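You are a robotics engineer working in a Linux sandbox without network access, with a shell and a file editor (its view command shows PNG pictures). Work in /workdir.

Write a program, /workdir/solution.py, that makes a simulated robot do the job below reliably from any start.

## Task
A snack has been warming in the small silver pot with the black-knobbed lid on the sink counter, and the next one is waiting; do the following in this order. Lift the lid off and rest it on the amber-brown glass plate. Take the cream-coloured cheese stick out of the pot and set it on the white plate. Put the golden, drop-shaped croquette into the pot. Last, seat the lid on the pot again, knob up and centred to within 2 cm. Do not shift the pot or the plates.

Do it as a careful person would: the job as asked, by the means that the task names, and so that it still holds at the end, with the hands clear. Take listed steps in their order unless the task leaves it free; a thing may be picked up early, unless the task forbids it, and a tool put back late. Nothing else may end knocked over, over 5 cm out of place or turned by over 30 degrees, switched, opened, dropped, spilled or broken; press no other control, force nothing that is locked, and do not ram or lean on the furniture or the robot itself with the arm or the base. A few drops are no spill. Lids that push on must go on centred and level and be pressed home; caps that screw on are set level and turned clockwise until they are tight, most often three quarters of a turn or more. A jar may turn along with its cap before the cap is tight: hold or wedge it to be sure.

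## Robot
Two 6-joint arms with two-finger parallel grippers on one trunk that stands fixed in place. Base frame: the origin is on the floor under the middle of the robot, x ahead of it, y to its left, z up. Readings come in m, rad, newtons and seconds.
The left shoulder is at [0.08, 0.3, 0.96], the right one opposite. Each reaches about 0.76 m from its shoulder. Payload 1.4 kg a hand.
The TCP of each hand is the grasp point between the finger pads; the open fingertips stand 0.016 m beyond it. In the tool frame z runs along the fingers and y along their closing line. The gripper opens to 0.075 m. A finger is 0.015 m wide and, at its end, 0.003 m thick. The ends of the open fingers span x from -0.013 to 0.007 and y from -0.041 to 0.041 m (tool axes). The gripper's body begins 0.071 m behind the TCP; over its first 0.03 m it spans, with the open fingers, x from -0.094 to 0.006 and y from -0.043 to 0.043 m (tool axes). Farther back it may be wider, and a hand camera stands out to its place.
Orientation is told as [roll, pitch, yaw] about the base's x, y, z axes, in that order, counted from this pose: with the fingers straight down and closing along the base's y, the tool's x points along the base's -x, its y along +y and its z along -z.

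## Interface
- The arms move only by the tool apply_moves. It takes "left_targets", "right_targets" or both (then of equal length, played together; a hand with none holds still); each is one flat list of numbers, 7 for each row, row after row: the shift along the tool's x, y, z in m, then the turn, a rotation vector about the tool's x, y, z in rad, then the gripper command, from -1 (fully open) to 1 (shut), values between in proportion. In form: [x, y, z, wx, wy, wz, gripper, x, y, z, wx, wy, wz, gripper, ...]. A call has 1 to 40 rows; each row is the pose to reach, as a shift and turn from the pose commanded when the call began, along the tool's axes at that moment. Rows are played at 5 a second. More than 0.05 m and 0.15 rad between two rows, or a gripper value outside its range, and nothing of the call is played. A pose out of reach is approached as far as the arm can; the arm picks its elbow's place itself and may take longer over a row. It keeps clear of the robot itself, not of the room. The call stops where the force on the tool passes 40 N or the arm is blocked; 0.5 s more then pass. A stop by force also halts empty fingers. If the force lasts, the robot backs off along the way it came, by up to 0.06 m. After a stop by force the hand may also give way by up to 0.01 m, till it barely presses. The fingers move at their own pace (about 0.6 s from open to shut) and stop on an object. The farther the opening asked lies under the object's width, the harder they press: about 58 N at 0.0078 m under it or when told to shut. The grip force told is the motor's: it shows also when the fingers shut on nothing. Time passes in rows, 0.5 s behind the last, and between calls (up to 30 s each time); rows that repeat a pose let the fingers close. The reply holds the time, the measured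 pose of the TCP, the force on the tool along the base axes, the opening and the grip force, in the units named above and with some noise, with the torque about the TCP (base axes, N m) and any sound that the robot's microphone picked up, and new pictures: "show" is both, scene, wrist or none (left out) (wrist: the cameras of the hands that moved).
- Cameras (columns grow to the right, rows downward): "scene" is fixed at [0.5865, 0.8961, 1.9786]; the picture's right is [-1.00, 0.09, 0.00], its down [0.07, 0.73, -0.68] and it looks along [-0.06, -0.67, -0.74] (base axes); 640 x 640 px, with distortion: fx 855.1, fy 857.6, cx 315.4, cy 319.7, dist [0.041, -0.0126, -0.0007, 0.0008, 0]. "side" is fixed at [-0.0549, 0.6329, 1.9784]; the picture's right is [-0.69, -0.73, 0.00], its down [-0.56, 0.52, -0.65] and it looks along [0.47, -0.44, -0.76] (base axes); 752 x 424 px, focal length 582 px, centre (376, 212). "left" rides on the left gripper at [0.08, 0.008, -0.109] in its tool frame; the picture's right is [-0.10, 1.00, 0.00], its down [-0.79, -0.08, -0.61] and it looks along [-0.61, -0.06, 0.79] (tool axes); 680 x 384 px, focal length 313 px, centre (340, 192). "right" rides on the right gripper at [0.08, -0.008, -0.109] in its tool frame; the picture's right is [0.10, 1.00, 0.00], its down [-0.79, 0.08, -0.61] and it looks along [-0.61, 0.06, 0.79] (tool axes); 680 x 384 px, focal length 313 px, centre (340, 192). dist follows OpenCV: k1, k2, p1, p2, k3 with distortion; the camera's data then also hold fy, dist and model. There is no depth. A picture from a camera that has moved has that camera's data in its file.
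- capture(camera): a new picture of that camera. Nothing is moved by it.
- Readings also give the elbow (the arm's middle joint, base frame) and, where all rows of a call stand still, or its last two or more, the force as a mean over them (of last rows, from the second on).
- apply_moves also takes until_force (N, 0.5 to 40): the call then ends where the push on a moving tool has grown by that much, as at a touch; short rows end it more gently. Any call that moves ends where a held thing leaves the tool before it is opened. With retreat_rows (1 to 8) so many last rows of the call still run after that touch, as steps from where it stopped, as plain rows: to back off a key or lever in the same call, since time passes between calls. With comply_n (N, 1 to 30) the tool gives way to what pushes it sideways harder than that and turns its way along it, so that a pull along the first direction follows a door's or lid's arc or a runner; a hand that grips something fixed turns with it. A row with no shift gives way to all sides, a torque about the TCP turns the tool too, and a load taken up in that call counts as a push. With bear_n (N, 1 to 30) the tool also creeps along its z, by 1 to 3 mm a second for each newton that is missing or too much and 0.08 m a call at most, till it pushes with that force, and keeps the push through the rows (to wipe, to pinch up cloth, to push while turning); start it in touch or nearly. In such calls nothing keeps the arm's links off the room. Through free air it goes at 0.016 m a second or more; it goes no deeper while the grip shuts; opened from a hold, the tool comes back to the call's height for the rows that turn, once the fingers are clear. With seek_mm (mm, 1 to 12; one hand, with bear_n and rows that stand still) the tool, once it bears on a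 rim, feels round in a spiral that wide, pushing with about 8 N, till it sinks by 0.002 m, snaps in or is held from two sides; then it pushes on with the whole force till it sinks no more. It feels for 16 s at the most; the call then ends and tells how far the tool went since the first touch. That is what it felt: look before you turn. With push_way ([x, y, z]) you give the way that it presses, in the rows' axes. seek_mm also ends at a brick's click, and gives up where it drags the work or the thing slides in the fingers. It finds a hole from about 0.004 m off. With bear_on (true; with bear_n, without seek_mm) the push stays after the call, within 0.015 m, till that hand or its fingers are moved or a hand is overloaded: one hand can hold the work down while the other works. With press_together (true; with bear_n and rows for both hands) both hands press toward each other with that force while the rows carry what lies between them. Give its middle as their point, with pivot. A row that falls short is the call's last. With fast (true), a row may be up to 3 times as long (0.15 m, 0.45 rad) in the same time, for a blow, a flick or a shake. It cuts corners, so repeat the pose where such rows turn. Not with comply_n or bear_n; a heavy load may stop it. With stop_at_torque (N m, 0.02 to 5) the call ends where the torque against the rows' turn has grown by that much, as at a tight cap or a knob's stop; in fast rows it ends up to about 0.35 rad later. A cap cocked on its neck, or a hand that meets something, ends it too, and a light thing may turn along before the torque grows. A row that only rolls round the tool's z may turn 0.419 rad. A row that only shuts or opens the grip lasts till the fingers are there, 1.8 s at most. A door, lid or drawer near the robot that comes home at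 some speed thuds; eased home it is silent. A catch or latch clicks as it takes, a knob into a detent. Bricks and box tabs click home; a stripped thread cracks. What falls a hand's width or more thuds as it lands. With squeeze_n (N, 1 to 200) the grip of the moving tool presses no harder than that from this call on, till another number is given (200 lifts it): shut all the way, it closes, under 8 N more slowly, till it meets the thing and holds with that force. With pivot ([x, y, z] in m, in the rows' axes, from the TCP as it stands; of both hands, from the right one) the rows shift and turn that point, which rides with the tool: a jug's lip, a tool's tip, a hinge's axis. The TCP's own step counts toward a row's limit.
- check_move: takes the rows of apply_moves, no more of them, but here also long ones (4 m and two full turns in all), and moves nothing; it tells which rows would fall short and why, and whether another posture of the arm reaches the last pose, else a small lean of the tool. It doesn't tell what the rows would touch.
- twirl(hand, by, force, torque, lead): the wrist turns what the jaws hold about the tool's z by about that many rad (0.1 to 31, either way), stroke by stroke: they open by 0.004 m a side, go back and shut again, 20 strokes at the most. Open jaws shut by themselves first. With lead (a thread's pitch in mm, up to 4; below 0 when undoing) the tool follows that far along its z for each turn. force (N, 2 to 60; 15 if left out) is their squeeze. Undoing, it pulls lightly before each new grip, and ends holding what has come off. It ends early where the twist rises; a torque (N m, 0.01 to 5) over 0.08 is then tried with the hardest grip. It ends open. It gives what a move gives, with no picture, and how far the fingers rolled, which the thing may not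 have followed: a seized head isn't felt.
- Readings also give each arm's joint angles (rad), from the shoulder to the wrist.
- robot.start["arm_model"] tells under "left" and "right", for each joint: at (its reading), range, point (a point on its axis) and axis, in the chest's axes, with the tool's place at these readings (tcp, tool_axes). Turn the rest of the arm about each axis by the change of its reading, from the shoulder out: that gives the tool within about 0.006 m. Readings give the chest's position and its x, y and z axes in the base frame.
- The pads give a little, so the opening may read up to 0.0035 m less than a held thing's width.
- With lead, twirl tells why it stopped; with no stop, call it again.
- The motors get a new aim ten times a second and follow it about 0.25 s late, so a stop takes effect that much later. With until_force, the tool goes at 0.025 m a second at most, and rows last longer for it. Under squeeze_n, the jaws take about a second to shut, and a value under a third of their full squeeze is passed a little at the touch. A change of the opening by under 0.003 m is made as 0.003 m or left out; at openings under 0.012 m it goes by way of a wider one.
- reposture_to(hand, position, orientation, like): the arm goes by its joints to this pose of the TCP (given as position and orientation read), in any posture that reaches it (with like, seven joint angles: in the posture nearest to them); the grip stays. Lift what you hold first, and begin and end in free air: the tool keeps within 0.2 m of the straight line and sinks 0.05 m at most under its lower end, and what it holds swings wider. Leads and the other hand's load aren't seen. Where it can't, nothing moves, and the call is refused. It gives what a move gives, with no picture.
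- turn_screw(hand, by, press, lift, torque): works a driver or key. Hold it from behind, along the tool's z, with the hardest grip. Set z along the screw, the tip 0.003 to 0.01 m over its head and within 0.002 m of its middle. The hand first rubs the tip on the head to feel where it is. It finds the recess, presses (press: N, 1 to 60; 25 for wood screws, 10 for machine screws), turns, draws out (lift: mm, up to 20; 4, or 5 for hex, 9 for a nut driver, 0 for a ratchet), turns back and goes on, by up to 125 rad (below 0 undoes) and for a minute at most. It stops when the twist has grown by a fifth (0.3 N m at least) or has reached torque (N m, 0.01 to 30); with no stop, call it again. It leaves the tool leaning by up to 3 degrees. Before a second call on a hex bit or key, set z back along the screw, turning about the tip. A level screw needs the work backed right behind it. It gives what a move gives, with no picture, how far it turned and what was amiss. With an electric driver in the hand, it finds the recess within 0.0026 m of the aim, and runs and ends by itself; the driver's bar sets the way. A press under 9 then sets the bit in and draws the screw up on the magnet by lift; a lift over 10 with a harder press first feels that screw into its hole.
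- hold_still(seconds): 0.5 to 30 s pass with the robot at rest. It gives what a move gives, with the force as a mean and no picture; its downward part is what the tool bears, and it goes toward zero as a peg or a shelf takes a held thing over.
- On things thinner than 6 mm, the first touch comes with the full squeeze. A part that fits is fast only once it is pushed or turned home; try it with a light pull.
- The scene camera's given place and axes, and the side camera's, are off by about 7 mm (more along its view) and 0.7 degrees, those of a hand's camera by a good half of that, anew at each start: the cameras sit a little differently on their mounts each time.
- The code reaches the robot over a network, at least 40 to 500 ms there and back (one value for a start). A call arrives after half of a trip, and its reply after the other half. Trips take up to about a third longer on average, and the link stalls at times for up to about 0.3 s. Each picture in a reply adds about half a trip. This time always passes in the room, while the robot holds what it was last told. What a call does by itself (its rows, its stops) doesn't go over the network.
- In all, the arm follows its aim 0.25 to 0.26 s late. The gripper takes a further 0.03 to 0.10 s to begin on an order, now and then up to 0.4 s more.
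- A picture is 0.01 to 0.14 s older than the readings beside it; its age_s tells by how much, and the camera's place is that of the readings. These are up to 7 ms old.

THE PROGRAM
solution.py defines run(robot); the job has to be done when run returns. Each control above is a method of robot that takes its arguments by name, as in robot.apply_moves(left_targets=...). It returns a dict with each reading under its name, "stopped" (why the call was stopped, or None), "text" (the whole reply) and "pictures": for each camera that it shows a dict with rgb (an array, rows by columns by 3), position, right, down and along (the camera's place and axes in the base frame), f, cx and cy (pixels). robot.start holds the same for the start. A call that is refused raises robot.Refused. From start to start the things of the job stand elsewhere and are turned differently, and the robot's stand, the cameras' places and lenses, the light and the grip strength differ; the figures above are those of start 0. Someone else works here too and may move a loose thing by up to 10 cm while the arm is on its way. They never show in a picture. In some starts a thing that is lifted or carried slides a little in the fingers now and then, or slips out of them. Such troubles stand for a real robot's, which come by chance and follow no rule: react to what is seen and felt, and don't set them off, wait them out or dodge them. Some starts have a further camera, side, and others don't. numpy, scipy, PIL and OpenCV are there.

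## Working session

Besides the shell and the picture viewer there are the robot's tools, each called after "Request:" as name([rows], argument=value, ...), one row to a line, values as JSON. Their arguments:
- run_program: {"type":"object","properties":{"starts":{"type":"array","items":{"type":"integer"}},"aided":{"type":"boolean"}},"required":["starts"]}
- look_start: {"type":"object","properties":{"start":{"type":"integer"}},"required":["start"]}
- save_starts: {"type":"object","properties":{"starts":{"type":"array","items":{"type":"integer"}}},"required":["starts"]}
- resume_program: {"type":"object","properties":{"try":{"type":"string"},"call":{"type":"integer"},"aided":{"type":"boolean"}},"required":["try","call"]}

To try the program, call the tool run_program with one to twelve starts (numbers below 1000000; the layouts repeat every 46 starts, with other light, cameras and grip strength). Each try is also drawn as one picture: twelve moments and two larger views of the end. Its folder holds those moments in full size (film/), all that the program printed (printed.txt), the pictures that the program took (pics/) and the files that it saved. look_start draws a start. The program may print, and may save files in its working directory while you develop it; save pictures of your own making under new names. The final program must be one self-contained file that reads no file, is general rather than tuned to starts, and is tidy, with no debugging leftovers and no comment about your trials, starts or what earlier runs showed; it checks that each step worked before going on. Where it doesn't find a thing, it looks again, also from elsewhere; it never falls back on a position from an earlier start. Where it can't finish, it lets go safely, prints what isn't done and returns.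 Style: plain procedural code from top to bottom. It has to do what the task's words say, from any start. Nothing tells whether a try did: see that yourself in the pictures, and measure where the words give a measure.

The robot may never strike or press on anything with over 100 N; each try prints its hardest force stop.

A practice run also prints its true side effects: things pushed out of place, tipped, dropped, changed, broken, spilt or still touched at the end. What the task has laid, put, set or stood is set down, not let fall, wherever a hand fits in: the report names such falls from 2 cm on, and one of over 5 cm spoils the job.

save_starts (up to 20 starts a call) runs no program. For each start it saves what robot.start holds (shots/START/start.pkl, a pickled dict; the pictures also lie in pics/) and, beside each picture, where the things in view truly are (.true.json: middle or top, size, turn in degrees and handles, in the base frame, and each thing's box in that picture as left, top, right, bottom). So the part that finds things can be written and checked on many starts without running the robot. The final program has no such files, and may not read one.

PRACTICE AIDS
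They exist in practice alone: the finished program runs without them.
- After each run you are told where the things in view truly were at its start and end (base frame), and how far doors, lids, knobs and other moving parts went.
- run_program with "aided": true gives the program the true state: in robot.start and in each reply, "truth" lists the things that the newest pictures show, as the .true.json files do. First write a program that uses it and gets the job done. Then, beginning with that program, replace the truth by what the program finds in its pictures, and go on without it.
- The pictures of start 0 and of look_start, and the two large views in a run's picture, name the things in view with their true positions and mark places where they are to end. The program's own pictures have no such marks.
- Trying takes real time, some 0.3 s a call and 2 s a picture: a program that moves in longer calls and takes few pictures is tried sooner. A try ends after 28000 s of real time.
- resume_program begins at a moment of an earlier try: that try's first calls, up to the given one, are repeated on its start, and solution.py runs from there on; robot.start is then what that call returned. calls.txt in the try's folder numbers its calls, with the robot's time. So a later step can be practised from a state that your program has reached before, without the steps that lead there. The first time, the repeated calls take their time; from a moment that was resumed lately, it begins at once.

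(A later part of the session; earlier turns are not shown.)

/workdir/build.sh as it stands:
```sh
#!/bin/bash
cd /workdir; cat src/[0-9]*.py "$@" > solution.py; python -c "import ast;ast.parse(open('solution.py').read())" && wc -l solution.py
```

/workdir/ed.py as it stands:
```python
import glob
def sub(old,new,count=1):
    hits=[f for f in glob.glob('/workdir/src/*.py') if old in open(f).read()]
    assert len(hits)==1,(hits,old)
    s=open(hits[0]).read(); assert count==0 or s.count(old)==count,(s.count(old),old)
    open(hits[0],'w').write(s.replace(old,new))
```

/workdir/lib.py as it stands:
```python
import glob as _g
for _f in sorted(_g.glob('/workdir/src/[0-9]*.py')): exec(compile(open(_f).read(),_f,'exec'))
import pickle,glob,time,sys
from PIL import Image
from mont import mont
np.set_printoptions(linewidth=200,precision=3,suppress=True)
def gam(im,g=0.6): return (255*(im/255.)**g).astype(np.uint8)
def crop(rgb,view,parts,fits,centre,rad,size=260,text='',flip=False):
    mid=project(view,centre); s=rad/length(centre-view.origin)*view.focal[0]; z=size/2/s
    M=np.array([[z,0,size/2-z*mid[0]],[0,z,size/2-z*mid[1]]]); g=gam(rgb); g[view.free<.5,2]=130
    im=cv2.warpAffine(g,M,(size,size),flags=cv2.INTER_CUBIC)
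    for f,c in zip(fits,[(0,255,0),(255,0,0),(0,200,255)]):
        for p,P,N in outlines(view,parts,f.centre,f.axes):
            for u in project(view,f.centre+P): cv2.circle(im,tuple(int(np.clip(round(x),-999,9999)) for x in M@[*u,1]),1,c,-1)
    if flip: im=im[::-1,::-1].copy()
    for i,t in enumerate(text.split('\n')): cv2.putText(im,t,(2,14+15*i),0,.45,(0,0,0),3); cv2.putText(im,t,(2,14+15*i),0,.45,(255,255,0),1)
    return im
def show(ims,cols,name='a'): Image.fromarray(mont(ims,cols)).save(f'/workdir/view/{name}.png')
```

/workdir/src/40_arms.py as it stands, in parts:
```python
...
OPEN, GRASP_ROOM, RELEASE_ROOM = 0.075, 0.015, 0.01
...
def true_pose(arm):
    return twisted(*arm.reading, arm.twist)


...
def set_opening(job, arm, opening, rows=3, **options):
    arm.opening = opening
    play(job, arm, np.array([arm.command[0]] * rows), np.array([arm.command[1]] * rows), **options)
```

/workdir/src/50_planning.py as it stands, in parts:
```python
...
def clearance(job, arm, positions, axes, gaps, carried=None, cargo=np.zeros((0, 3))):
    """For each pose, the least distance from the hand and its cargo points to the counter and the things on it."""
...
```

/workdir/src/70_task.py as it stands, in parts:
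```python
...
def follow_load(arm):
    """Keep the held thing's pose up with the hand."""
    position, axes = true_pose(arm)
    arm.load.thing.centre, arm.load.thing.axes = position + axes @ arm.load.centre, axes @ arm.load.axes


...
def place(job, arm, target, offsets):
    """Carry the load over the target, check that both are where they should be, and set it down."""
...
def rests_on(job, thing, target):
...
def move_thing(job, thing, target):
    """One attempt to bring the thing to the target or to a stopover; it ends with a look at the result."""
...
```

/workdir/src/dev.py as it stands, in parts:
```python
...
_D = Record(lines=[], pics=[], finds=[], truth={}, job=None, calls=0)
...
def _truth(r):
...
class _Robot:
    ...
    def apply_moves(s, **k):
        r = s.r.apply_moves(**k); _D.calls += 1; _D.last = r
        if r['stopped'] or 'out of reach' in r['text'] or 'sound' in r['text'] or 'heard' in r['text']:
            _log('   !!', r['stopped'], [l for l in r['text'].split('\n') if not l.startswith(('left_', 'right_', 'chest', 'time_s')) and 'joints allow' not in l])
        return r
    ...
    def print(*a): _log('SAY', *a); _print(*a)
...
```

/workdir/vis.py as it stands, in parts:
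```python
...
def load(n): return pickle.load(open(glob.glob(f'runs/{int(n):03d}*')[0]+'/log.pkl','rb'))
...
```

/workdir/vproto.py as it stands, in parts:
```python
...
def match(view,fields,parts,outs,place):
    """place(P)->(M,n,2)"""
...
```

```bash
cd /workdir && python3 - <<'E'
from ed import sub
sub("spot_costs[spot] + ((fall + perched) / 0.008) ** 2","spot_costs[spot] + (fall / 0.008) ** 2 + perched / 0.001")
sub('''    """Open the fingers just enough and take them away."""
    if arm.load:
        follow_load(arm)
    arm.load = None
    set_opening(job, arm, max(arm.opening, min(arm.gap + RELEASE_ROOM, OPEN)), 5)
''','''    """Open the fingers as far as there is room, and take them away."""
    if arm.load:
        follow_load(arm)
    position, axes = true_pose(arm)
    openings = np.linspace(max(arm.opening, min(arm.gap + RELEASE_ROOM, OPEN)), OPEN, 8)
    room = clearance(job, arm, np.array([position] * 8), np.array([axes] * 8), openings, arm.load and arm.load.thing)
    arm.load = None
    set_opening(job, arm, openings[np.minimum.accumulate(room) >= min(room[0], 0.015)].max(), 5)
''')
sub('''        r = s.r.apply_moves(**k); _D.calls += 1; _D.last = r
''','''        r = s.r.apply_moves(**k); _D.calls += 1; _D.last = r; _truth(r)
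''')
sub('''            move_thing(job, thing, target)
            if rests_on(job, thing, target):
                return True
            print(f"The {thing.name} does not rest properly at the {target.name} yet.")
''','''            move_thing(job, thing, target)
            if rests_on(job, thing, target):
                return True
            print(f"The {thing.name} has to be taken once more to get to its place.")
''')
E
OMP_NUM_THREADS=1 timeout 500 python3 t_plan.py | cut -c1-200
```

```text
 0 r c 2.0/ 0.0 | l p60 r  4/p60 r  4 g24 w52 c10.3/ 2.1 r 3/41 off20 t 0 z 10 | l p52 r  0/p52 r -0 g 1 w59 c 1.8/ 4.2 r 7/ 6 off32 t 0 z  9 | r c 2.0/ 0.0 5.3s
 1 r c 1.6/ 0.0 | l p48 r  0/p48 r -0 g24 w50 c 6.2/ 0.5 r 5/53 off20 t 0 z 10 | r p44 r  0/p46 r  0 g 1 w59 c 1.7/ 3.3 r 7/ 7 off32 t 2 z  9 | r c 1.6/ 0.0 3.5s
 2 r c 1.6/ 0.0 | l p48 r  0/p48 r  0 g24 w50 c 5.9/ 0.5 r 5/53 off20 t 0 z 10 | r p40 r  0/p42 r  0 g 1 w59 c 1.6/ 2.0 r 7/10 off32 t 2 z  9 | r c 1.5/ 0.0 2.6s
 3 r c 1.0/ 0.0 | r p48 r  0/p48 r  0 g18 w57 c 4.2/ 0.5 r 8/42 off20 t 0 z 10 | r p12 r  0/p12 r  0 g 1 w59 c 1.5/ 0.1 r 7/11 off 0 t 0 z  4 | r c 1.0/ 0.0 1.6s
 4 r c 1.6/ 0.0 | l p44 r  0/p44 r  0 g24 w49 c 5.4/ 0.0 r 7/53 off 0 t 0 z 10 | l p44 r  0/p44 r  0 g 1 w59 c 1.7/ 2.3 r 7/ 9 off32 t 0 z  9 | r c 1.5/ 0.0 2.7s
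 5 r c 2.0/ 0.0 | l p60 r  4/p60 r  4 g24 w49 c 9.2/ 1.0 r 4/41 off20 t 0 z 10 | l p52 r  0/p58 r  0 g 1 w59 c 1.8/ 8.8 r 7/ 3 off32 t 6 z 14 | r c 2.0/ 0.0 17.2s
 6 r c 1.9/ 0.0 | l p48 r  0/p48 r  0 g24 w49 c 5.9/ 0.0 r 6/53 off 0 t 0 z 10 | r p52 r  0/p52 r -0 g 1 w59 c 1.8/ 4.1 r 7/ 6 off32 t 0 z  9 | r c 1.9/ 0.0 3.5s
 7 r c 1.6/ 0.0 | l p56 r  0/p56 r -0 g24 w52 c 9.3/ 0.0 r 2/21 off 0 t 0 z 10 | r p48 r  0/p38 r  0 g 1 w59 c 1.7/ 3.2 r 7/ 9 off16 t10 z 14 | r c 1.5/ 0.0 3.4s
 8 r c 1.5/ 0.0 | l p44 r  0/p44 r  0 g24 w49 c 6.0/ 0.0 r 6/53 off 0 t 0 z 10 | r p36 r  0/p34 r  0 g 1 w59 c 1.9/ 2.1 r 7/11 off16 t 2 z 14 | r c 1.5/ 0.0 2.6s
 9 r c 1.6/ 0.0 | l p52 r  0/p52 r -0 g24 w49 c 7.7/ 0.0 r 4/53 off 0 t 0 z 10 | l p12 r  0/p50 r  0 g 1 w59 c 1.5/ 4.4 r 7/ 7 off32 t38 z  9 | r c 1.6/ 0.0 4.6s
10 r c 1.4/ 0.0 | l p44 r  3/p44 r  3 g24 w57 c 5.7/ 0.0 r 8/51 off 0 t 0 z 10 | r p44 r  0/p14 r  0 g 1 w59 c 1.7/ 1.2 r 7/13 off 0 t30 z  4 | r c 1.4/ 0.0 2.9s
11 r c 1.6/ 0.0 | l p52 r  0/p52 r  0 g24 w48 c 7.5/ 0.0 r 4/53 off 0 t 0 z 10 | l p52 r  0/p52 r -0 g 1 w59 c 1.8/ 4.4 r 7/ 6 off32 t 0 z  9 | r c 1.6/ 0.0 5.4s
12 r c 1.6/ 0.0 | l p48 r  7/p48 r  7 g24 w60 c 8.3/ 0.0 r 7/49 off 0 t 0 z 10 | r p36 r  0/p38 r  0 g 1 w59 c 1.6/ 3.5 r 7/ 5 off16 t 2 z  4 | r c 1.5/ 0.0 3.6s
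13 r c 1.9/ 0.0 | l p48 r  0/p48 r  0 g24 w48 c 4.8/ 0.0 r 6/36 off 0 t 0 z 10 | l p36 r  0/p42 r  0 g 1 w59 c 1.6/ 2.3 r 7/ 9 off32 t 6 z  4 | r c 1.6/ 0.2 2.1s
14 r c 1.5/ 0.0 | r p72 r  5/p74 r  0 g31 w50 c13.9/11.2 r 4/19 off40 t 5 z 14 | r p28 r  0/p30 r  0 g 1 w59 c 1.6/ 3.0 r 7/ 7 off 0 t 2 z 14 | r c 1.5/ 0.0 7.1s
15 r c 1.6/ 0.0 | l p60 r  4/p60 r  4 g24 w55 c11.9/ 0.9 r 2/40 off20 t 0 z 10 | r p44 r  0/p44 r  0 g 1 w59 c 1.7/ 4.5 r 7/ 5 off32 t 0 z  4 | r c 1.6/ 0.0 5.1s
16 l c 1.5/ 0.0 | l p32 r  0/p32 r  0 g18 w48 c 2.6/ 0.2 r 7/47 off 0 t 0 z 10 | l p12 r  0/p12 r -0 g 1 w59 c 1.5/ 0.1 r 7/11 off 0 t 0 z  4 | l c 1.5/ 0.0 1.5s
17 r c 1.5/ 0.0 | l p56 r  0/p56 r  0 g24 w52 c 9.9/ 0.5 r 2/50 off20 t 0 z 10 | r p32 r  0/p32 r  0 g 1 w59 c 1.6/ 1.6 r 7/ 9 off16 t 0 z  9 | r c 1.5/ 0.0 2.1s
18 r c 1.5/ 0.0 | l p40 r  0/p40 r  0 g24 w48 c 4.5/ 0.1 r 8/53 off 0 t 0 z 10 | r p24 r  0/p24 r  0 g 1 w59 c 1.6/ 0.6 r 7/10 off16 t 0 z  4 | r c 1.4/ 0.0 2.0s
19 r c 1.6/ 0.0 | l p60 r  9/p60 r  9 g24 w52 c10.0/ 0.6 r 5/42 off20 t 0 z 10 | r p52 r  0/p42 r  0 g 1 w59 c 3.3/ 2.4 r 7/10 off32 t10 z  9 | r c 1.5/ 0.0 3.4s
20 r c 1.9/ 0.0 | l p48 r  0/p48 r  0 g24 w48 c 4.9/ 0.0 r 6/53 off 0 t 0 z 10 | l p48 r  0/p50 r  0 g 1 w59 c 1.7/ 4.1 r 7/ 8 off32 t 2 z 14 | r c 1.9/ 0.0 5.1s
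21 r c 1.5/ 0.0 | l p52 r  0/p52 r -0 g24 w51 c 7.3/ 0.0 r 4/53 off 0 t 0 z 10 | r p32 r  0/p32 r -0 g 1 w59 c 1.6/ 1.5 r 7/ 9 off16 t 0 z  9 | r c 1.5/ 0.0 2.2s
22 r c 1.9/ 0.0 | l p52 r  0/p52 r  0 g24 w48 c 7.5/ 0.0 r 4/35 off 0 t 0 z 10 | l p52 r  0/p52 r -0 g 1 w59 c 1.8/ 4.4 r 7/ 6 off32 t 0 z  9 | r c 1.9/ 0.0 5.7s
23 r c 2.2/ 0.0 | l p64 r  0/p64 r -0 g31 w48 c11.2/ 0.5 r 5/26 off20 t 0 z 10 | l p48 r  0/p48 r -0 g 1 w59 c 1.7/ 5.4 r 7/ 4 off32 t 0 z  4 | r c 2.1/ 0.0 15.6s
24 r c 1.5/ 0.0 | l p44 r  0/p44 r -0 g24 w47 c 5.7/ 0.0 r 7/53 off 0 t 0 z 10 | l p32 r  0/p32 r  0 g 1 w59 c 1.6/ 1.4 r 7/ 9 off16 t 0 z  9 | r c 1.5/ 0.0 2.2s
25 r c 1.4/ 0.0 | l p40 r  0/p40 r -0 g24 w48 c 4.6/ 0.5 r 8/53 off20 t 0 z 10 | l p28 r  0/p26 r  0 g 1 w59 c 1.6/ 0.6 r 7/10 off16 t 2 z  4 | r c 1.4/ 0.0 2.1s
26 r c 1.6/ 0.0 | l p48 r  0/p50 r  0 g24 w48 c 6.2/ 1.6 r 5/54 off20 t 2 z 10 | l p44 r  0/p44 r -0 g 1 w59 c 1.7/ 2.3 r 7/ 9 off32 t 0 z  9 | r c 1.6/ 0.0 2.8s
27 r c 1.6/ 0.0 | l p60 r  9/p60 r  9 g24 w58 c11.5/ 0.1 r 3/42 off 0 t 0 z 10 | r p52 r  0/p46 r  0 g 1 w59 c 2.6/ 3.7 r 7/ 7 off32 t 6 z  9 | r c 1.6/ 0.0 2.3s
28 r c 1.6/ 0.0 | l p40 r  0/p40 r  0 g24 w49 c 4.1/ 0.0 r 8/53 off 0 t 0 z 10 | l p40 r  0/p40 r -0 g 1 w59 c 1.6/ 2.0 r 7/ 9 off32 t 0 z  4 | r c 1.6/ 0.0 2.1s
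29 r c 1.6/ 0.0 | l p48 r  0/p48 r -0 g24 w49 c 6.3/ 0.5 r 5/53 off 0 t 0 z 10 | l p36 r  0/p46 r  0 g 1 w59 c 1.6/ 3.7 r 7/ 9 off32 t10 z  9 | r c 1.6/ 0.0 3.8s
30 l c 1.6/ 0.0 | l p28 r  0/p28 r  0 g18 w54 c 3.3/ 0.5 r 9/46 off20 t 0 z 10 | l p12 r  0/p14 r  0 g 1 w59 c 1.5/ 0.2 r 7/11 off 0 t 2 z  4 | l c 1.6/ 0.0 1.6s
31 r c 2.1/ 0.0 | r p64 r  4/p64 r  4 g24 w59 c 9.7/ 1.8 r 4/21 off 0 t 0 z  0 STOP [0.65 0.06] | l p68 r  0/p74 r  0 g24 w53 c 3.2/ 9.1 r10/10 off40 t 6 z 14 | r p48 r  0/p54 r  0 g 4 w59 c 3.2/19.0 
32 r c 1.6/ 0.0 | l p44 r  0/p44 r -0 g24 w49 c 5.4/ 0.7 r 7/53 off20 t 0 z 10 | l p44 r  0/p44 r  0 g 1 w59 c 1.7/ 2.3 r 7/ 9 off32 t 0 z  9 | r c 1.5/ 0.0 2.7s
33 r c 1.9/ 0.0 | r p48 r  0/p48 r -0 g24 w51 c 5.1/ 0.0 r 6/19 off 0 t 0 z  0 STOP [0.56 0.  ] | l p48 r  0/p48 r  0 g18 w57 c 1.4/ 0.0 r12/47 off 0 t 0 z 10 | l p36 r  0/p36 r -0 g 1 w59 c 1.6/ 0.4 
34 r c 1.6/ 0.0 | l p48 r  0/p48 r  0 g24 w50 c 6.9/ 0.0 r 5/53 off 0 t 0 z 10 | r p44 r  0/p46 r  0 g 1 w59 c 1.7/ 3.3 r 7/ 7 off32 t 2 z  9 | r c 1.6/ 0.0 3.2s
35 r c 1.6/ 0.0 | l p52 r  0/p52 r -0 g24 w49 c 7.1/ 0.0 r 4/19 off 0 t 0 z 10 | l p52 r  0/p52 r  0 g 1 w59 c 1.8/ 4.1 r 7/ 6 off32 t 0 z  9 | r c 1.6/ 0.0 5.1s
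```

```bash
cd /workdir && ./build.sh src/dev.py
```

```text
1385 solution.py
```

Request:
run_program(starts=[8,9,10,11,12,20,21,22,24,25,26,28], aided=true)

```text
start 8: the program ran to its end; ended at 244 s after 152 calls; force stops 0; side effects: none; picture: runs/017_start8/film.png
truly, at the start (base frame, m): small pot lid middle [0.543, -0.04, 1.022], turned -89.0 degrees; side plate middle [0.511, -0.23, 0.932], turned -10.0 degrees; curd cheese stick middle [0.542, -0.016, 0.961], turned -89.0 degrees; side plate middle [0.641, 0.171, 0.934], turned 11.0 degrees; chicken croquette middle [0.485, 0.078, 0.948], turned 8.0 degrees; small pot middle [0.543, -0.037, 0.958], turned 1.0 degrees; steel beaker middle [0.586, -0.211, 0.604], turned -89.0 degrees; enamel pot middle [0.586, -0.216, 0.56], turned -84.0 degrees
truly, at the end (base frame, m): small pot lid middle [0.543, -0.037, 1.013], turned -81.0 degrees; side plate middle [0.511, -0.23, 0.932], turned -11.0 degrees; curd cheese stick middle [0.638, 0.173, 0.964], turned -103.0 degrees; side plate middle [0.641, 0.171, 0.934], turned 11.0 degrees; chicken croquette middle [0.573, -0.057, 0.952], turned 1.0 degrees; small pot middle [0.545, -0.037, 0.958], turned 2.0 degrees
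Setback: stopped in row 9 (right hand): the held thing left the tool; the commanded pose is now the measured one.
Done.

start 9: the program ran to its end; ended at 232 s after 130 calls; force stops 0; side effects: none; picture: runs/017_start9/film.png
truly, at the start (base frame, m): small pot lid middle [0.572, -0.042, 1.022], turned -87.0 degrees; side plate middle [0.565, -0.281, 0.932], turned 94.0 degrees; curd cheese stick middle [0.57, -0.018, 0.961], turned -87.0 degrees; side plate middle [0.648, 0.274, 0.934], turned 71.0 degrees; chicken croquette middle [0.479, 0.218, 0.948], turned 169.0 degrees; small pot middle [0.571, -0.039, 0.958], turned 3.0 degrees; steel beaker middle [0.62, -0.211, 0.604], turned -87.0 degrees
truly, at the end (base frame, m): small pot lid middle [0.57, -0.038, 1.013], turned -80.0 degrees; side plate middle [0.565, -0.281, 0.932], turned 94.0 degrees; curd cheese stick middle [0.642, 0.276, 0.964], turned -93.0 degrees; side plate middle [0.648, 0.274, 0.934], turned 71.0 degrees; chicken croquette middle [0.598, -0.056, 0.952], turned 146.0 degrees; small pot middle [0.572, -0.038, 0.958], turned 3.0 degrees
Done.

start 10: the program ran to its end; ended at 237 s after 130 calls; force stops 0; side effects: none; picture: runs/017_start10/film.png
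truly, at the start (base frame, m): small pot lid middle [0.498, -0.119, 1.022], turned -87.0 degrees; side plate middle [0.466, -0.338, 0.932], turned -88.0 degrees; curd cheese stick middle [0.496, -0.095, 0.961], turned -87.0 degrees; side plate middle [0.619, 0.225, 0.934], turned 153.0 degrees; chicken croquette middle [0.405, 0.215, 0.948], turned -134.0 degrees; small pot middle [0.497, -0.115, 0.958], turned 3.0 degrees
truly, at the end (base frame, m): small pot lid middle [0.498, -0.116, 1.013], turned -61.0 degrees; side plate middle [0.466, -0.338, 0.932], turned -88.0 degrees; curd cheese stick middle [0.605, 0.227, 0.964], turned -44.0 degrees; side plate middle [0.619, 0.225, 0.934], turned 153.0 degrees; small pot middle [0.498, -0.116, 0.958], turned 3.0 degrees
Done.

start 11: the program ran to its end; ended at 272 s after 151 calls; force stops 0; side effects: none; picture: runs/017_start11/film.png
truly, at the start (base frame, m): small pot lid middle [0.587, -0.04, 1.022], turned -89.0 degrees; side plate middle [0.56, -0.321, 0.932], turned 11.0 degrees; curd cheese stick middle [0.587, -0.016, 0.961], turned -89.0 degrees; side plate middle [0.657, 0.303, 0.934], turned 98.0 degrees; chicken croquette middle [0.501, 0.192, 0.948], turned -134.0 degrees; small pot middle [0.587, -0.037, 0.958], turned 1.0 degrees; steel beaker middle [0.63, -0.211, 0.604], turned -89.0 degrees
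truly, at the end (base frame, m): small pot lid middle [0.585, -0.038, 1.013], turned -91.0 degrees; side plate middle [0.56, -0.321, 0.932], turned 12.0 degrees; curd cheese stick middle [0.652, 0.299, 0.964], turned -90.0 degrees; side plate middle [0.657, 0.303, 0.934], turned 98.0 degrees; small pot middle [0.587, -0.038, 0.958], turned 3.0 degrees
The lid has to be taken once more to get to its place.
Done.

start 12: the program ran to its end; ended at 269 s after 133 calls; force stops 0; side effects: none; picture: runs/017_start12/film.png
truly, at the start (base frame, m): small pot lid middle [0.578, -0.067, 1.022], turned -88.0 degrees; side plate middle [0.562, -0.368, 0.932], turned -76.0 degrees; curd cheese stick middle [0.577, -0.044, 0.961], turned -88.0 degrees; side plate middle [0.612, 0.304, 0.934], turned -10.0 degrees; chicken croquette middle [0.491, 0.085, 0.948], turned -171.0 degrees; small pot middle [0.578, -0.064, 0.958], turned 2.0 degrees; steel beaker middle [0.625, -0.237, 0.604], turned -88.0 degrees
truly, at the end (base frame, m): small pot lid middle [0.578, -0.064, 1.013], turned -86.0 degrees; side plate middle [0.562, -0.368, 0.932], turned -76.0 degrees; curd cheese stick middle [0.608, 0.299, 0.964], turned -90.0 degrees; side plate middle [0.612, 0.304, 0.934], turned -10.0 degrees; small pot middle [0.58, -0.064, 0.958], turned 3.0 degrees
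Done.

start 20: the program ran to its end; ended at 244 s after 139 calls; force stops 0; side effects: none; picture: runs/017_start20/film.png
truly, at the start (base frame, m): small pot lid middle [0.598, 0.01, 1.022], turned -90.0 degrees; side plate middle [0.59, -0.27, 0.932], turned -84.0 degrees; curd cheese stick middle [0.597, 0.033, 0.961], turned -90.0 degrees; side plate middle [0.615, 0.36, 0.934], turned 106.0 degrees; chicken croquette middle [0.502, 0.155, 0.948], turned -14.0 degrees; small pot middle [0.598, 0.013, 0.958], turned 0.0 degrees; steel beaker middle [0.638, -0.162, 0.604], turned -90.0 degrees; drinking glass middle [0.808, -0.31, 0.97], turned -90.0 degrees; enamel pot middle [0.638, -0.167, 0.56], turned -85.0 degrees; drinking glass middle [0.808, -0.194, 0.97], turned -90.0 degrees; glass tray middle [0.828, -0.252, 0.93], turned -90.0 degrees
truly, at the end (base frame, m): small pot lid middle [0.596, 0.015, 1.013], turned -75.0 degrees; side plate middle [0.59, -0.27, 0.932], turned -84.0 degrees; curd cheese stick middle [0.611, 0.361, 0.964], turned -84.0 degrees; side plate middle [0.615, 0.36, 0.934], turned 106.0 degrees; chicken croquette middle [0.626, -0.001, 0.952], turned -23.0 degrees; small pot middle [0.598, 0.015, 0.958], turned 0.0 degrees
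Done.

start 21: the program ran to its end; ended at 302 s after 160 calls; force stops 0; side effects: none; picture: runs/017_start21/film.png
truly, at the start (base frame, m): small pot lid middle [0.557, -0.084, 1.022], turned -93.0 degrees; side plate middle [0.501, -0.323, 0.932], turned -100.0 degrees; curd cheese stick middle [0.558, -0.061, 0.961], turned -93.0 degrees; side plate middle [0.642, 0.175, 0.934], turned 19.0 degrees; chicken croquette middle [0.486, 0.062, 0.948], turned 172.0 degrees; small pot middle [0.557, -0.081, 0.958], turned -3.0 degrees; steel beaker middle [0.587, -0.258, 0.604], turned -93.0 degrees; enamel pot middle [0.587, -0.263, 0.56], turned -88.0 degrees
truly, at the end (base frame, m): small pot lid middle [0.558, -0.082, 1.013], turned -82.0 degrees; side plate middle [0.501, -0.323, 0.932], turned -100.0 degrees; curd cheese stick middle [0.636, 0.176, 0.964], turned -103.0 degrees; side plate middle [0.642, 0.175, 0.934], turned 19.0 degrees; chicken croquette middle [0.572, -0.076, 0.952], turned 156.0 degrees; small pot middle [0.56, -0.081, 0.958], turned -2.0 degrees
Setback: stopped in row 6 (right hand): the held thing left the tool; the commanded pose is now the measured one.
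Done.

start 22: the program ran to its end; ended at 245 s after 128 calls; force stops 0; side effects: none; picture: runs/017_start22/film.png
truly, at the start (base frame, m): small pot lid middle [0.611, 0.001, 1.022], turned -84.0 degrees; side plate middle [0.624, -0.202, 0.932], turned -169.0 degrees; curd cheese stick middle [0.608, 0.024, 0.961], turned -84.0 degrees; side plate middle [0.653, 0.313, 0.934], turned -150.0 degrees; chicken croquette middle [0.49, 0.267, 0.948], turned -41.0 degrees; small pot middle [0.611, 0.004, 0.958], turned 6.0 degrees; steel beaker middle [0.669, -0.166, 0.604], turned -84.0 degrees; enamel pot middle [0.669, -0.171, 0.56], turned -79.0 degrees
truly, at the end (base frame, m): small pot lid middle [0.61, 0.001, 1.013], turned -86.0 degrees; side plate middle [0.624, -0.202, 0.932], turned -169.0 degrees; curd cheese stick middle [0.65, 0.311, 0.964], turned -89.0 degrees; side plate middle [0.653, 0.313, 0.934], turned -150.0 degrees; small pot middle [0.612, 0.002, 0.958], turned 8.0 degrees
Done.

start 24: the program ran to its end; ended at 237 s after 149 calls; force stops 0; side effects: none; picture: runs/017_start24/film.png
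truly, at the start (base frame, m): small pot lid middle [0.494, -0.026, 1.022], turned -88.0 degrees; side plate middle [0.481, -0.343, 0.932], turned -87.0 degrees; curd cheese stick middle [0.493, -0.003, 0.961], turned -88.0 degrees; side plate middle [0.651, 0.22, 0.934], turned -166.0 degrees; chicken croquette middle [0.405, 0.224, 0.948], turned -169.0 degrees; small pot middle [0.494, -0.023, 0.958], turned 2.0 degrees; steel beaker middle [0.538, -0.197, 0.604], turned -88.0 degrees; enamel pot middle [0.538, -0.202, 0.56], turned -83.0 degrees; drinking glass middle [0.709, -0.224, 0.97], turned -88.0 degrees; drinking glass middle [0.712, -0.34, 0.97], turned -88.0 degrees; glass tray middle [0.73, -0.282, 0.93], turned -88.0 degrees
truly, at the end (base frame, m): small pot lid middle [0.495, -0.022, 1.013], turned -85.0 degrees; side plate middle [0.481, -0.343, 0.932], turned -87.0 degrees; curd cheese stick middle [0.65, 0.222, 0.964], turned -100.0 degrees; side plate middle [0.651, 0.22, 0.934], turned -166.0 degrees; chicken croquette middle [0.508, -0.031, 0.952], turned 166.0 degrees; small pot middle [0.496, -0.022, 0.958], turned 1.0 degrees
The lid has to be taken once more to get to its place.
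Done.

start 25: the program ran to its end; ended at 261 s after 156 calls; force stops 0; side effects: none; picture: runs/017_start25/film.png
truly, at the start (base frame, m): small pot lid middle [0.453, -0.026, 1.022], turned -94.0 degrees; side plate middle [0.386, -0.26, 0.932], turned 85.0 degrees; curd cheese stick middle [0.455, -0.002, 0.961], turned -94.0 degrees; side plate middle [0.648, 0.277, 0.934], turned -22.0 degrees; chicken croquette middle [0.377, 0.14, 0.948], turned -79.0 degrees; small pot middle [0.453, -0.023, 0.958], turned -4.0 degrees; drinking glass middle [0.64, -0.36, 0.97], turned -94.0 degrees
truly, at the end (base frame, m): small pot lid middle [0.456, -0.022, 1.013], turned -91.0 degrees; side plate middle [0.386, -0.26, 0.932], turned 85.0 degrees; curd cheese stick middle [0.646, 0.278, 0.964], turned -92.0 degrees; side plate middle [0.648, 0.277, 0.934], turned -22.0 degrees; chicken croquette middle [0.452, -0.022, 0.952], turned -71.0 degrees; small pot middle [0.455, -0.022, 0.958], turned -4.0 degrees; drinking glass middle [0.64, -0.36, 0.97], turned -94.0 degrees; drinking glass middle [0.648, -0.244, 0.97], turned -94.0 degrees; glass tray middle [0.664, -0.303, 0.93], turned -94.0 degrees
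The lid has to be taken once more to get to its place.
Done.

start 26: the program ran to its end; ended at 233 s after 137 calls; force stops 0; side effects: none; picture: runs/017_start26/film.png
truly, at the start (base frame, m): small pot lid middle [0.57, 0.01, 1.022], turned -86.0 degrees; side plate middle [0.559, -0.304, 0.932], turned -150.0 degrees; curd cheese stick middle [0.568, 0.034, 0.961], turned -86.0 degrees; side plate middle [0.705, 0.246, 0.934], turned -51.0 degrees; chicken croquette middle [0.463, 0.162, 0.948], turned -85.0 degrees; small pot middle [0.57, 0.013, 0.958], turned 4.0 degrees
truly, at the end (base frame, m): small pot lid middle [0.569, 0.015, 1.013], turned -73.0 degrees; side plate middle [0.559, -0.304, 0.932], turned -150.0 degrees; curd cheese stick middle [0.684, 0.249, 0.964], turned -95.0 degrees; side plate middle [0.705, 0.246, 0.934], turned -51.0 degrees; small pot middle [0.571, 0.015, 0.958], turned 5.0 degrees
Done.

start 28: the program ran to its end; ended at 223 s after 124 calls; force stops 0; side effects: none; picture: runs/017_start28/film.png
truly, at the start (base frame, m): small pot lid middle [0.555, 0.015, 1.022], turned -88.0 degrees; side plate middle [0.544, -0.296, 0.932], turned 3.0 degrees; side plate middle [0.615, 0.356, 0.934], turned -122.0 degrees; chicken croquette middle [0.466, 0.266, 0.948], turned 153.0 degrees; small pot middle [0.554, 0.019, 0.958], turned 2.0 degrees; steel beaker middle [0.601, -0.155, 0.604], turned -88.0 degrees
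truly, at the end (base frame, m): small pot lid middle [0.555, 0.018, 1.013], turned -75.0 degrees; side plate middle [0.544, -0.296, 0.932], turned 3.0 degrees; curd cheese stick middle [0.613, 0.355, 0.964], turned -84.0 degrees; side plate middle [0.615, 0.356, 0.934], turned -122.0 degrees; chicken croquette middle [0.586, 0.006, 0.952], turned 129.0 degrees; small pot middle [0.557, 0.018, 0.958], turned 4.0 degrees
Done.
```

```bash
cd /workdir && cat > summ.py <<'E'
import sys,glob,re,numpy as np
for d in sorted(glob.glob('runs/'+sys.argv[1]),key=lambda d:(d[:8],int(d.split('start')[1].split('_')[0]))):
    try: L=open(d+'/log.txt').read().split('\n')
    except: continue
    H={}; jumps=[]; held=False; last=''
    for l in L:
        if l.startswith('#') and ' t=' in l: last=l.split()[3]
        m=re.match(r'\s+TRUE (\w+) (\[.*?\]) tilt (\d+)',l)
        if m:
            n,c=m[1],np.array(eval(m[2])); 
            if n in H and np.linalg.norm(c-H[n][-1][0])>.012 and abs(c[2]-H[n][-1][0][2])<.002: jumps.append('%s %.0fmm @%s'%(n,1000*np.linalg.norm(c-H[n][-1][0]),last))
            H.setdefault(n,[]).append((c,int(m[3])))
    f=lambda a,b:1000*np.linalg.norm((H[a][-1][0]-H[b][-1][0])[:2])
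    sh=lambda a:1000*np.linalg.norm(H[a][-1][0]-H[a][0][0])
    print(d[5:].ljust(13),'lid %2.0f t%d|stick %2.0f t%2d|croq %2.0f t%3d z%.3f|shift %2.0f %2.0f %2.0f'%(f('lid','pot'),H['lid'][-1][1],f('stick','white'),H['stick'][-1][1],f('croquette','pot'),H['croquette'][-1][1],H['croquette'][-1][0][2],sh('pot'),sh('amber'),sh('white')),
      'set',sum('SAY Setback' in l for l in L),'again',sum('once more' in l for l in L),[l for l in L if l.startswith('END')],jumps or '')
E
python3 summ.py '017_*'; python3 summ.py '016_*' | grep '@'; python3 summ.py '010_*' | grep '@'
```

```text
017_start8    lid  2 t0|stick  4 t 0|croq 34 t  0 z0.952|shift  2  0  0 set 1 again 0 ['END cpu 33 t 243.5'] 
017_start9    lid  2 t0|stick  6 t 0|croq 32 t  0 z0.952|shift  1  0  0 set 0 again 0 ['END cpu 35 t 231.7'] 
017_start10   lid  0 t0|stick 14 t 0|croq  8 t  0 z0.952|shift  1  0  0 set 0 again 0 ['END cpu 30 t 236.8'] 
017_start11   lid  2 t0|stick  6 t 0|croq 34 t  0 z0.952|shift  1  0  0 set 0 again 1 ['END cpu 38 t 271.9'] 
017_start12   lid  2 t0|stick  6 t 0|croq 30 t  0 z0.952|shift  2  0  0 set 0 again 0 ['END cpu 34 t 269.2'] 
017_start20   lid  2 t0|stick  4 t 0|croq 32 t  0 z0.952|shift  2  0  0 set 0 again 0 ['END cpu 35 t 244.1'] 
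017_start21   lid  2 t0|stick  6 t 0|croq 13 t  0 z0.952|shift  3  0  0 set 1 again 0 ['END cpu 34 t 301.8'] 
017_start22   lid  2 t0|stick  4 t 0|croq 28 t  0 z0.952|shift  2  0  0 set 0 again 0 ['END cpu 43 t 244.7'] 
017_start24   lid  1 t0|stick  2 t 0|croq 15 t  0 z0.952|shift  2  0  0 set 0 again 1 ['END cpu 33 t 237.0'] ['stick 276mm @move_thing/pick/shift_straight']
017_start25   lid  1 t0|stick  2 t 0|croq  3 t  0 z0.952|shift  2  0  0 set 0 again 1 ['END cpu 33 t 261.2'] ['stick 17mm @move_thing/place/travel', 'croquette 58mm @approach/inspect/travel']
017_start26   lid  2 t0|stick 21 t 0|croq 34 t  0 z0.952|shift  2  0  0 set 0 again 0 ['END cpu 33 t 233.1'] 
017_start28   lid  2 t0|stick  2 t 0|croq 31 t  0 z0.952|shift  3  0  0 set 0 again 0 ['END cpu 31 t 222.4'] 
016_start30   lid  2 t0|stick  1 t 0|croq  1 t  0 z0.952|shift  2  0  0 set 1 again 0 ['END cpu 44 t 277.7'] ['croquette 31mm @pick/approach/travel']
010_start5    lid 24 t0|stick 28 t 0|croq 21 t  0 z0.952|shift  9  0  0 set 2 again 0 ['END cpu 77 t 322.1'] ['pot 13mm @check_outcome/inspect/travel']
```

```bash
cd /workdir && for s in 8 21; do grep -B1 -A14 '!!' runs/017_start$s/log.txt | grep -v -e '^#[0-9]* pic' -e SAY -e '!!'| sed -e 's/\[ */[/g' -e 's/  */ /g' -e 's/ miss.*gap/ gap/' | cut -c1-130; echo; done; grep -n -E "TRUE (stick|croq)|plan " runs/017_start25/log.txt | cut -c1-110;  for s in 11 24 25; do echo == $s; awk '/rub_home/{f=1} f' runs/017_start$s/log.txt | grep -A5 'pic[0-9]* [a-z]* .*check_outcome' | grep -E 'TRUE lid|TRUE pot|find.* (lid)' | sed -e 's/\[ */[/g' -e 's/  */ /g' | cut -c1-110; done
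```

```text
 TRUE amber [0.511, -0.23, 0.932] tilt 0 yaw -10.0 
#112 t=179 r move_thing/place/travel 18 at [0.5203 -0.1478 1.0661] pitch 40 gap 0.0 0.1
#113 t=181 r do_step/recover/set_opening 6 at [0.5203 -0.148 1.0662] pitch 40 gap 0.0 0.1
#114 t=183 r recover/let_go/set_opening 5 at [0.5203 -0.1481 1.0662] pitch 40 gap 0.075 0.0
#115 t=186 r let_go/withdraw/shift_straight 11 at [0.4893 -0.1584 1.1285] pitch 40 gap 0.075 0.1
#116 t=187 r check_outcome/inspect/travel 4 at [0.4367 -0.1693 1.08 ] pitch 29 gap 0.075 0.0
 find73 pic45 right lid 0.73/0.68 [0.5048 -0.2273 0.9403] axis [0.02 -0.04 1. ] r0.05 err [-3.8 -2.9 2.8] 0.6s
#118 t=190 r check_outcome/inspect/travel 4 at [0.413 -0.2332 1.0608] pitch 29 gap 0.075 0.0
 find74 pic46 right lid 0.74/1.00 [0.507 -0.231 0.9385] axis [0.02 -0.03 1. ] r0.05 err [-1.6 -6.5 0.9] 0.3s
 plan lid -> pot right cost 2.0 pitch 40 grip 0.036 handles 0 0.1s
#120 t=192 r move_thing/inspect/travel 7 at [0.3663 -0.1284 1.1329] pitch 29 gap 0.075 0.1

 TRUE lid [0.499, -0.325, 0.955] tilt 1 yaw -105.0 [[0.499, -0.325, 0.972]]
#123 t=229 r move_thing/place/travel 21 at [0.5029 -0.2991 1.0248] pitch 41 gap 0.0001 0.1
#124 t=231 r do_step/recover/set_opening 6 at [0.5029 -0.2991 1.0247] pitch 41 gap 0.0001 0.0
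#125 t=234 r recover/let_go/set_opening 5 at [0.5029 -0.2991 1.0248] pitch 41 gap 0.0746 0.1
#126 t=237 r let_go/withdraw/shift_straight 11 at [0.4712 -0.2988 1.0827] pitch 40 gap 0.0746 0.1
#127 t=238 r check_outcome/inspect/travel 4 at [0.4156 -0.2928 1.0817] pitch 29 gap 0.0746 0.1
 find81 pic48 right fingers 0.67/1.00 [-0.0098 0.0008 0.007 ] axis [0. 0. 1.] r0.01 0.2s
 find82 pic48 right lid 0.72/1.00 [0.4988 -0.3257 0.9378] axis [0.03 0.02 1. ] r0.05 err [0.3 -0.3 0.3] 0.3s
 plan lid -> pot right cost 2.1 pitch 40 grip 0.036 handles 176 0.1s
#129 t=242 r move_thing/inspect/travel 7 at [0.3749 -0.1568 1.1338] pitch 29 gap 0.0746 0.1
 find83 pic49 right fingers 0.64/1.00 [-0.01 0.0008 0.0066] axis [0. -0. 1.] r0.01 0.2s
 find84 pic49 right pot 0.81/1.00 [0.5587 -0.084 0.9205] axis [0. -0. 1.] r0.05 err [1.7 -3.1 -0. ] 0.2s

3:      TRUE stick [0.455, -0.002, 0.961] tilt 0 yaw -94.0 
5:      TRUE croquette [0.377, 0.14, 0.948] tilt 0 yaw -79.0 
21:    plan lid -> amber plate right cost 2.0 pitch 28 grip 0.036 handles 176 0.1s
43:    plan lid -> amber plate right cost 2.0 pitch 40 grip 0.036 handles 176 0.1s
76:    plan cheese stick -> white plate left cost 1.4 pitch 44 grip 0.018 handles 176 0.8s
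109:    plan cheese stick -> white plate left cost 3.1 pitch 36 grip 0.018 handles 176 0.4s
116:      TRUE stick [0.455, -0.004, 0.962] tilt 0 yaw -97.0 
118:      TRUE stick [0.453, -0.002, 0.986] tilt 1 yaw -97.0 
120:      TRUE stick [0.626, 0.274, 0.995] tilt 1 yaw -92.0 
132:      TRUE stick [0.643, 0.275, 0.996] tilt 4 yaw -92.0 
134:      TRUE stick [0.643, 0.277, 0.973] tilt 2 yaw -92.0 
136:      TRUE stick [0.645, 0.278, 0.965] tilt 2 yaw -92.0 
138:      TRUE stick [0.646, 0.278, 0.964] tilt 0 yaw -92.0 
145:    plan croquette -> pot right cost 1.6 pitch 28 grip 0.001 handles 176 0.3s
168:    plan croquette -> pot right cost 1.8 pitch 28 grip 0.001 handles 176 0.1s
169:      TRUE croquette [0.386, 0.083, 0.948] tilt 0 yaw -81.0 
181:    plan croquette -> pot right cost 2.8 pitch 20 grip 0.001 handles 176 0.2s
189:      TRUE croquette [0.386, 0.082, 0.948] tilt 0 yaw -81.0 
191:      TRUE croquette [0.385, 0.081, 0.976] tilt 2 yaw -81.0 
193:      TRUE croquette [0.451, -0.024, 1.038] tilt 5 yaw -71.0 
205:      TRUE croquette [0.451, -0.023, 1.041] tilt 5 yaw -71.0 
207:      TRUE croquette [0.453, -0.022, 0.954] tilt 4 yaw -71.0 
209:      TRUE croquette [0.45, -0.023, 0.952] tilt 0 yaw -71.0 
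221:    plan lid -> pot right cost 1.5 pitch 32 grip 0.036 handles 176 0.1s
240:    plan lid -> pot right cost 1.5 pitch 32 grip 0.036 handles 176 0.1s
271:      TRUE croquette [0.451, -0.023, 0.952] tilt 0 yaw -71.0 
282:    plan lid -> pot right cost 1.5 pitch 28 grip 0.036 handles 176 0.1s
286:    plan lid -> pot right cost 1.6 pitch 28 grip 0.036 handles 176 0.1s
313:      TRUE croquette [0.452, -0.022, 0.952] tilt 0 yaw -71.0 
== 11
 find89 pic52 right lid 0.68/1.00 [0.5897 -0.0393 1.0003] axis [-0.02 0.03 1. ] r0.05 err [0.4 1.3 1.8] 0.3s
 find97 pic56 left lid 0.66/1.00 [0.5872 -0.0362 0.9956] axis [0.01 -0. 1. ] r0.05 err [2.3 1.7 0.1] 0.3s
== 24
 find83 pic52 right lid 0.66/1.00 [0.4998 -0.0225 1.0015] axis [-0.05 0.02 1. ] r0.05 err [0.9 0.8 2. ] 0.3s
 find89 pic56 right lid 0.68/1.00 [0.4966 -0.0202 0.998 ] axis [-0. -0. 1.] r0.05 err [1.5 1.8 2.5] 0.3s
== 25
 find88 pic55 right lid 0.67/1.00 [0.4529 -0.0228 1.0006] axis [-0.02 0.04 1. ] r0.05 err [-3.4 1.9 2.1] 0.3s
 find94 pic59 right lid 0.74/1.00 [0.4528 -0.0204 0.9975] axis [0.01 0. 1. ] r0.05 err [-3. 1.7 2. ] 0.3s
```

```bash
cd /workdir && cat > t_rub.py <<'E'
import sys,glob,re,numpy as np
np.set_printoptions(precision=0,suppress=True)
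for d in sorted(glob.glob('runs/'+sys.argv[1])):
    L=open(d+'/log.txt').read().split('\n'); T={}; seq=[]
    for l in L:
        m=re.match(r'\s+TRUE (\w+) (\[.*?\]) tilt (\d+)',l)
        if m: T[m[1]]=(np.array(eval(m[2])),int(m[3]))
        if l.startswith('#') and ' t=' in l:
            w=l.split()[3]; ms=re.search(r'miss \[(.*?)\]',l)[1].split()
            seq.append((w,'%s t%d'%(1000*(T['lid'][0]-T['pot'][0]-[0,0,.055]),T['lid'][1]),T['pot'][0],ms[2]))
    for i,s in enumerate(seq):
        if s[0].endswith('rub_home'):
            j=max(k for k in range(i) if seq[k][0].endswith('shift_straight'))
            print(d[9:].ljust(8),'low',seq[j][1].ljust(20),'settled',seq[i-1][1].ljust(20),'miss',seq[i-1][3].ljust(5),'rubbed',s[1].ljust(20),'open',seq[i+1][1].ljust(20),'pot moved %.0f'%(1000*np.linalg.norm(seq[i+1][2]-seq[j-1][2])))
E
python3 t_rub.py '017_*'
```

```text
start10  low [ 0. -2.  4.] t2     settled [ 0. -2.  4.] t2     miss 5.1   rubbed [0. 0. 3.] t2        open [ 0.  0. -0.] t0     pot moved 1
start11  low [ 2. -4.  5.] t1     settled [ 2. -4.  5.] t1     miss 5.7   rubbed [ 0. -1.  3.] t2     open [ 0. -1.  3.] t2     pot moved 2
start11  low [-4.  0.  6.] t1     settled [-4. -1.  6.] t1     miss 5.6   rubbed [-2.  0.  1.] t1     open [-2.  0. -0.] t0     pot moved 2
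start12  low [1. 2. 1.] t1        settled [ 0.  0. -0.] t0     miss 2.3   rubbed [-2.  0.  1.] t0     open [-2.  0. -0.] t0     pot moved 2
start20  low [-1.  0.  3.] t0     settled [1. 0. 1.] t1        miss 3.9   rubbed [-2.  0.  1.] t0     open [-2.  0. -0.] t0     pot moved 2
start21  low [ 1. -4.  6.] t1     settled [ 0. -3.  5.] t1     miss 4.5   rubbed [-2. -1.  2.] t1     open [-2. -1. -0.] t0     pot moved 3
start22  low [-1. -3.  6.] t1     settled [ 0. -3.  5.] t1     miss 7.9   rubbed [-1. -1.  2.] t1     open [-2. -1. -0.] t0     pot moved 3
start24  low [ 2. -3.  6.] t0     settled [ 3. -3.  5.] t1     miss 7.1   rubbed [ 5. -2.  5.] t1     open [ 4. -2.  4.] t3     pot moved 2
start24  low [ 0. -1.  2.] t1     settled [ 0. -1.  1.] t0     miss 2.9   rubbed [0. 0. 2.] t1        open [-1.  0. -0.] t0     pot moved 2
start25  low [ 0. -5.  5.] t0     settled [ 3. -3.  5.] t1     miss 6.8   rubbed [ 2. -1.  5.] t1     open [ 2. -1.  3.] t2     pot moved 1
start25  low [-1.  2.  1.] t1     settled [ 0.  2. -0.] t0     miss 2.8   rubbed [1. 0. 1.] t0        open [ 1.  0. -0.] t0     pot moved 1
start26  low [0. 0. 1.] t1        settled [-2.  0.  1.] t0     miss 6.1   rubbed [-2.  0.  1.] t0     open [-2.  0. -0.] t0     pot moved 2
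start28  low [ 1. -4.  5.] t1     settled [ 1. -2.  4.] t3     miss 8.1   rubbed [-2.  1.  1.] t0     open [-2.  0. -0.] t0     pot moved 3
start8   low [ 1. -1.  2.] t1     settled [0. 0. 1.] t0        miss 2.6   rubbed [-2.  0.  1.] t1     open [-2.  0. -0.] t0     pot moved 2
start9   low [ 0. -1.  3.] t3     settled [ 0. -2.  3.] t3     miss 5.4   rubbed [-2.  0.  1.] t1     open [-2.  0. -0.] t0     pot moved 1
```

```bash
cd /workdir && for s in 11 24 25 21; do echo == $s; awk '/plan lid -> pot/{n++} n==2&&/check_load/{f=1} f&&/rub_home/{print;exit} f' runs/017_start$s/log.txt | grep -v '^#[0-9]* pic' | sed -e 's/\[ */[/g' -e 's/  */ /g' -e 's/ F .*//' -e 's/ \[\[.*//' | cut -c1-140; done
```

```text
== 11
 find86 pic51 right lid 0.62/0.91 [0.5873 -0.04 1.0158] axis [0.01 0.01 1. ] r0.01 err [0.4 3.1 0.3] 0.3s
 find87 pic51 right pot 0.07/0.07 [0.5891 -0.0379 0.9201] axis [0.03 0.02 1. ] r0.01 err [3.1 0.9 -0.4] 0.1s
#120 t=207 r move_thing/place/travel 2 at [0.5834 -0.0422 1.058 ] pitch 49 miss [-0.8 -1.8 -1.8] lead [0. 0. 0.]
 TRUE lid [0.589, -0.042, 1.018] tilt 1 yaw -92.0
#121 t=208 r place/lower/shift_straight 4 at [0.5853 -0.0409 1.0427] pitch 49 miss [1.1 -0.5 -1.1] lead [0. 0. 0.]
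#122 t=210 r place/lower/settle 3 at [0.5851 -0.0408 1.0423] pitch 50 miss [1. -0.4 6.5] lead [-0.5 0.2 1.1]
#123 t=211 r place/lower/settle 3 at [0.5852 -0.041 1.0416] pitch 50 miss [1.1 -0.6 5.8] lead [-0.9 0.4 -1.7]
#124 t=212 r place/lower/settle 3 at [0.5848 -0.0406 1.0415] pitch 51 miss [0.7 -0.2 5.7] lead [-1.4 0.6 -4. ]
 TRUE lid [0.589, -0.04, 1.016] tilt 2 yaw -91.0
 TRUE croquette [0.619, -0.056, 0.952] tilt 0 yaw -152.0 
 TRUE pot [0.589, -0.039, 0.958] tilt 0 yaw 2.0 
#125 t=218 r move_thing/place/rub_home 26 at [0.5859 -0.0399 1.0403] pitch 50 miss [1.8 0.5 4.5] lead [0. 0. 0.]
== 24
 find81 pic51 right lid 0.56/0.67 [0.4947 -0.0252 1.0189] axis [-0.01 -0.01 1. ] r0.01 err [-0.4 1.6 1.4] 0.3s
 find82 pic51 right pot 0.05/0.03 [0.4945 -0.0231 0.92 ] axis [-0.03 0.01 1. ] r0.01 err [-0.5 0.4 -0.5] 0.2s
#118 t=182 r move_thing/place/travel 2 at [0.4913 -0.028 1.0597] pitch 34 miss [-0.9 -2.6 0.8] lead [0. 0. 0.]
 TRUE lid [0.496, -0.026, 1.019] tilt 0 yaw -81.0
#119 t=183 r place/lower/shift_straight 4 at [0.4929 -0.0273 1.0437] pitch 33 miss [0.7 -2. 0.8] lead [0. 0. 0.]
 TRUE lid [0.496, -0.026, 1.019] tilt 1 yaw -81.0
#120 t=185 r place/lower/settle 3 at [0.4922 -0.0273 1.0436] pitch 34 miss [-0. -2. 8.7] lead [-0.3 0.8 0.2]
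 TRUE lid [0.497, -0.026, 1.018] tilt 1 yaw -82.0
#121 t=186 r place/lower/settle 3 at [0.4929 -0.0258 1.042 ] pitch 35 miss [0.7 -0.5 7.1] lead [-0.3 1.7 -3.5]
 TRUE lid [0.499, -0.023, 1.018] tilt 1 yaw -81.0
 TRUE croquette [0.506, -0.031, 0.952] tilt 0 yaw 165.0 
 TRUE pot [0.494, -0.021, 0.958] tilt 0 yaw 0.0 
#122 t=192 r move_thing/place/rub_home 26 at [0.4959 -0.0254 1.0422] pitch 35 miss [3.7 -0.1 7.3] lead [0. 0. 0.]
== 25
 find86 pic54 right lid 0.57/0.76 [0.4509 -0.025 1.0091] axis [0.03 0.03 1. ] r0.01 err [-3.6 3.6 1.6] 0.2s
 find87 pic54 right pot 0.12/0.09 [0.4504 -0.0218 0.92 ] axis [-0.02 0.02 1. ] r0.01 err [-3.3 1.9 -0.5] 0.1s
 TRUE lid [0.453, -0.028, 1.026] tilt 1 yaw -87.0
#123 t=199 r move_thing/place/travel 2 at [0.4462 -0.0274 1.0506] pitch 33 miss [-0.4 -1.9 -8. ] lead [0. 0. 0.]
 TRUE lid [0.453, -0.028, 1.018] tilt 0 yaw -87.0
#124 t=201 r place/lower/shift_straight 4 at [0.4461 -0.027 1.043 ] pitch 34 miss [-0.5 -1.6 0.4] lead [0. 0. 0.]
 TRUE lid [0.456, -0.026, 1.018] tilt 1 yaw -87.0
#125 t=202 r place/lower/settle 3 at [0.4482 -0.0253 1.0426] pitch 35 miss [1.5 0.1 8. ] lead [0.2 0.7 0.4]
#126 t=204 r place/lower/settle 3 at [0.4489 -0.0259 1.0418] pitch 36 miss [2.1 -0.5 7.2] lead [-0.4 0.6 -3. ]
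#127 t=205 r place/lower/settle 3 at [0.4483 -0.0252 1.0413] pitch 36 miss [1.5 0.2 6.8] lead [-1.3 0.8 -4. ]
 TRUE lid [0.456, -0.024, 1.018] tilt 1 yaw -86.0
 TRUE croquette [0.451, -0.023, 0.952] tilt 0 yaw -71.0 
 TRUE pot [0.454, -0.023, 0.958] tilt 0 yaw -4.0 
#128 t=211 r move_thing/place/rub_home 26 at [0.4496 -0.0246 1.0419] pitch 36 miss [2.8 0.8 7.4] lead [0. 0. 0.]
== 21
```

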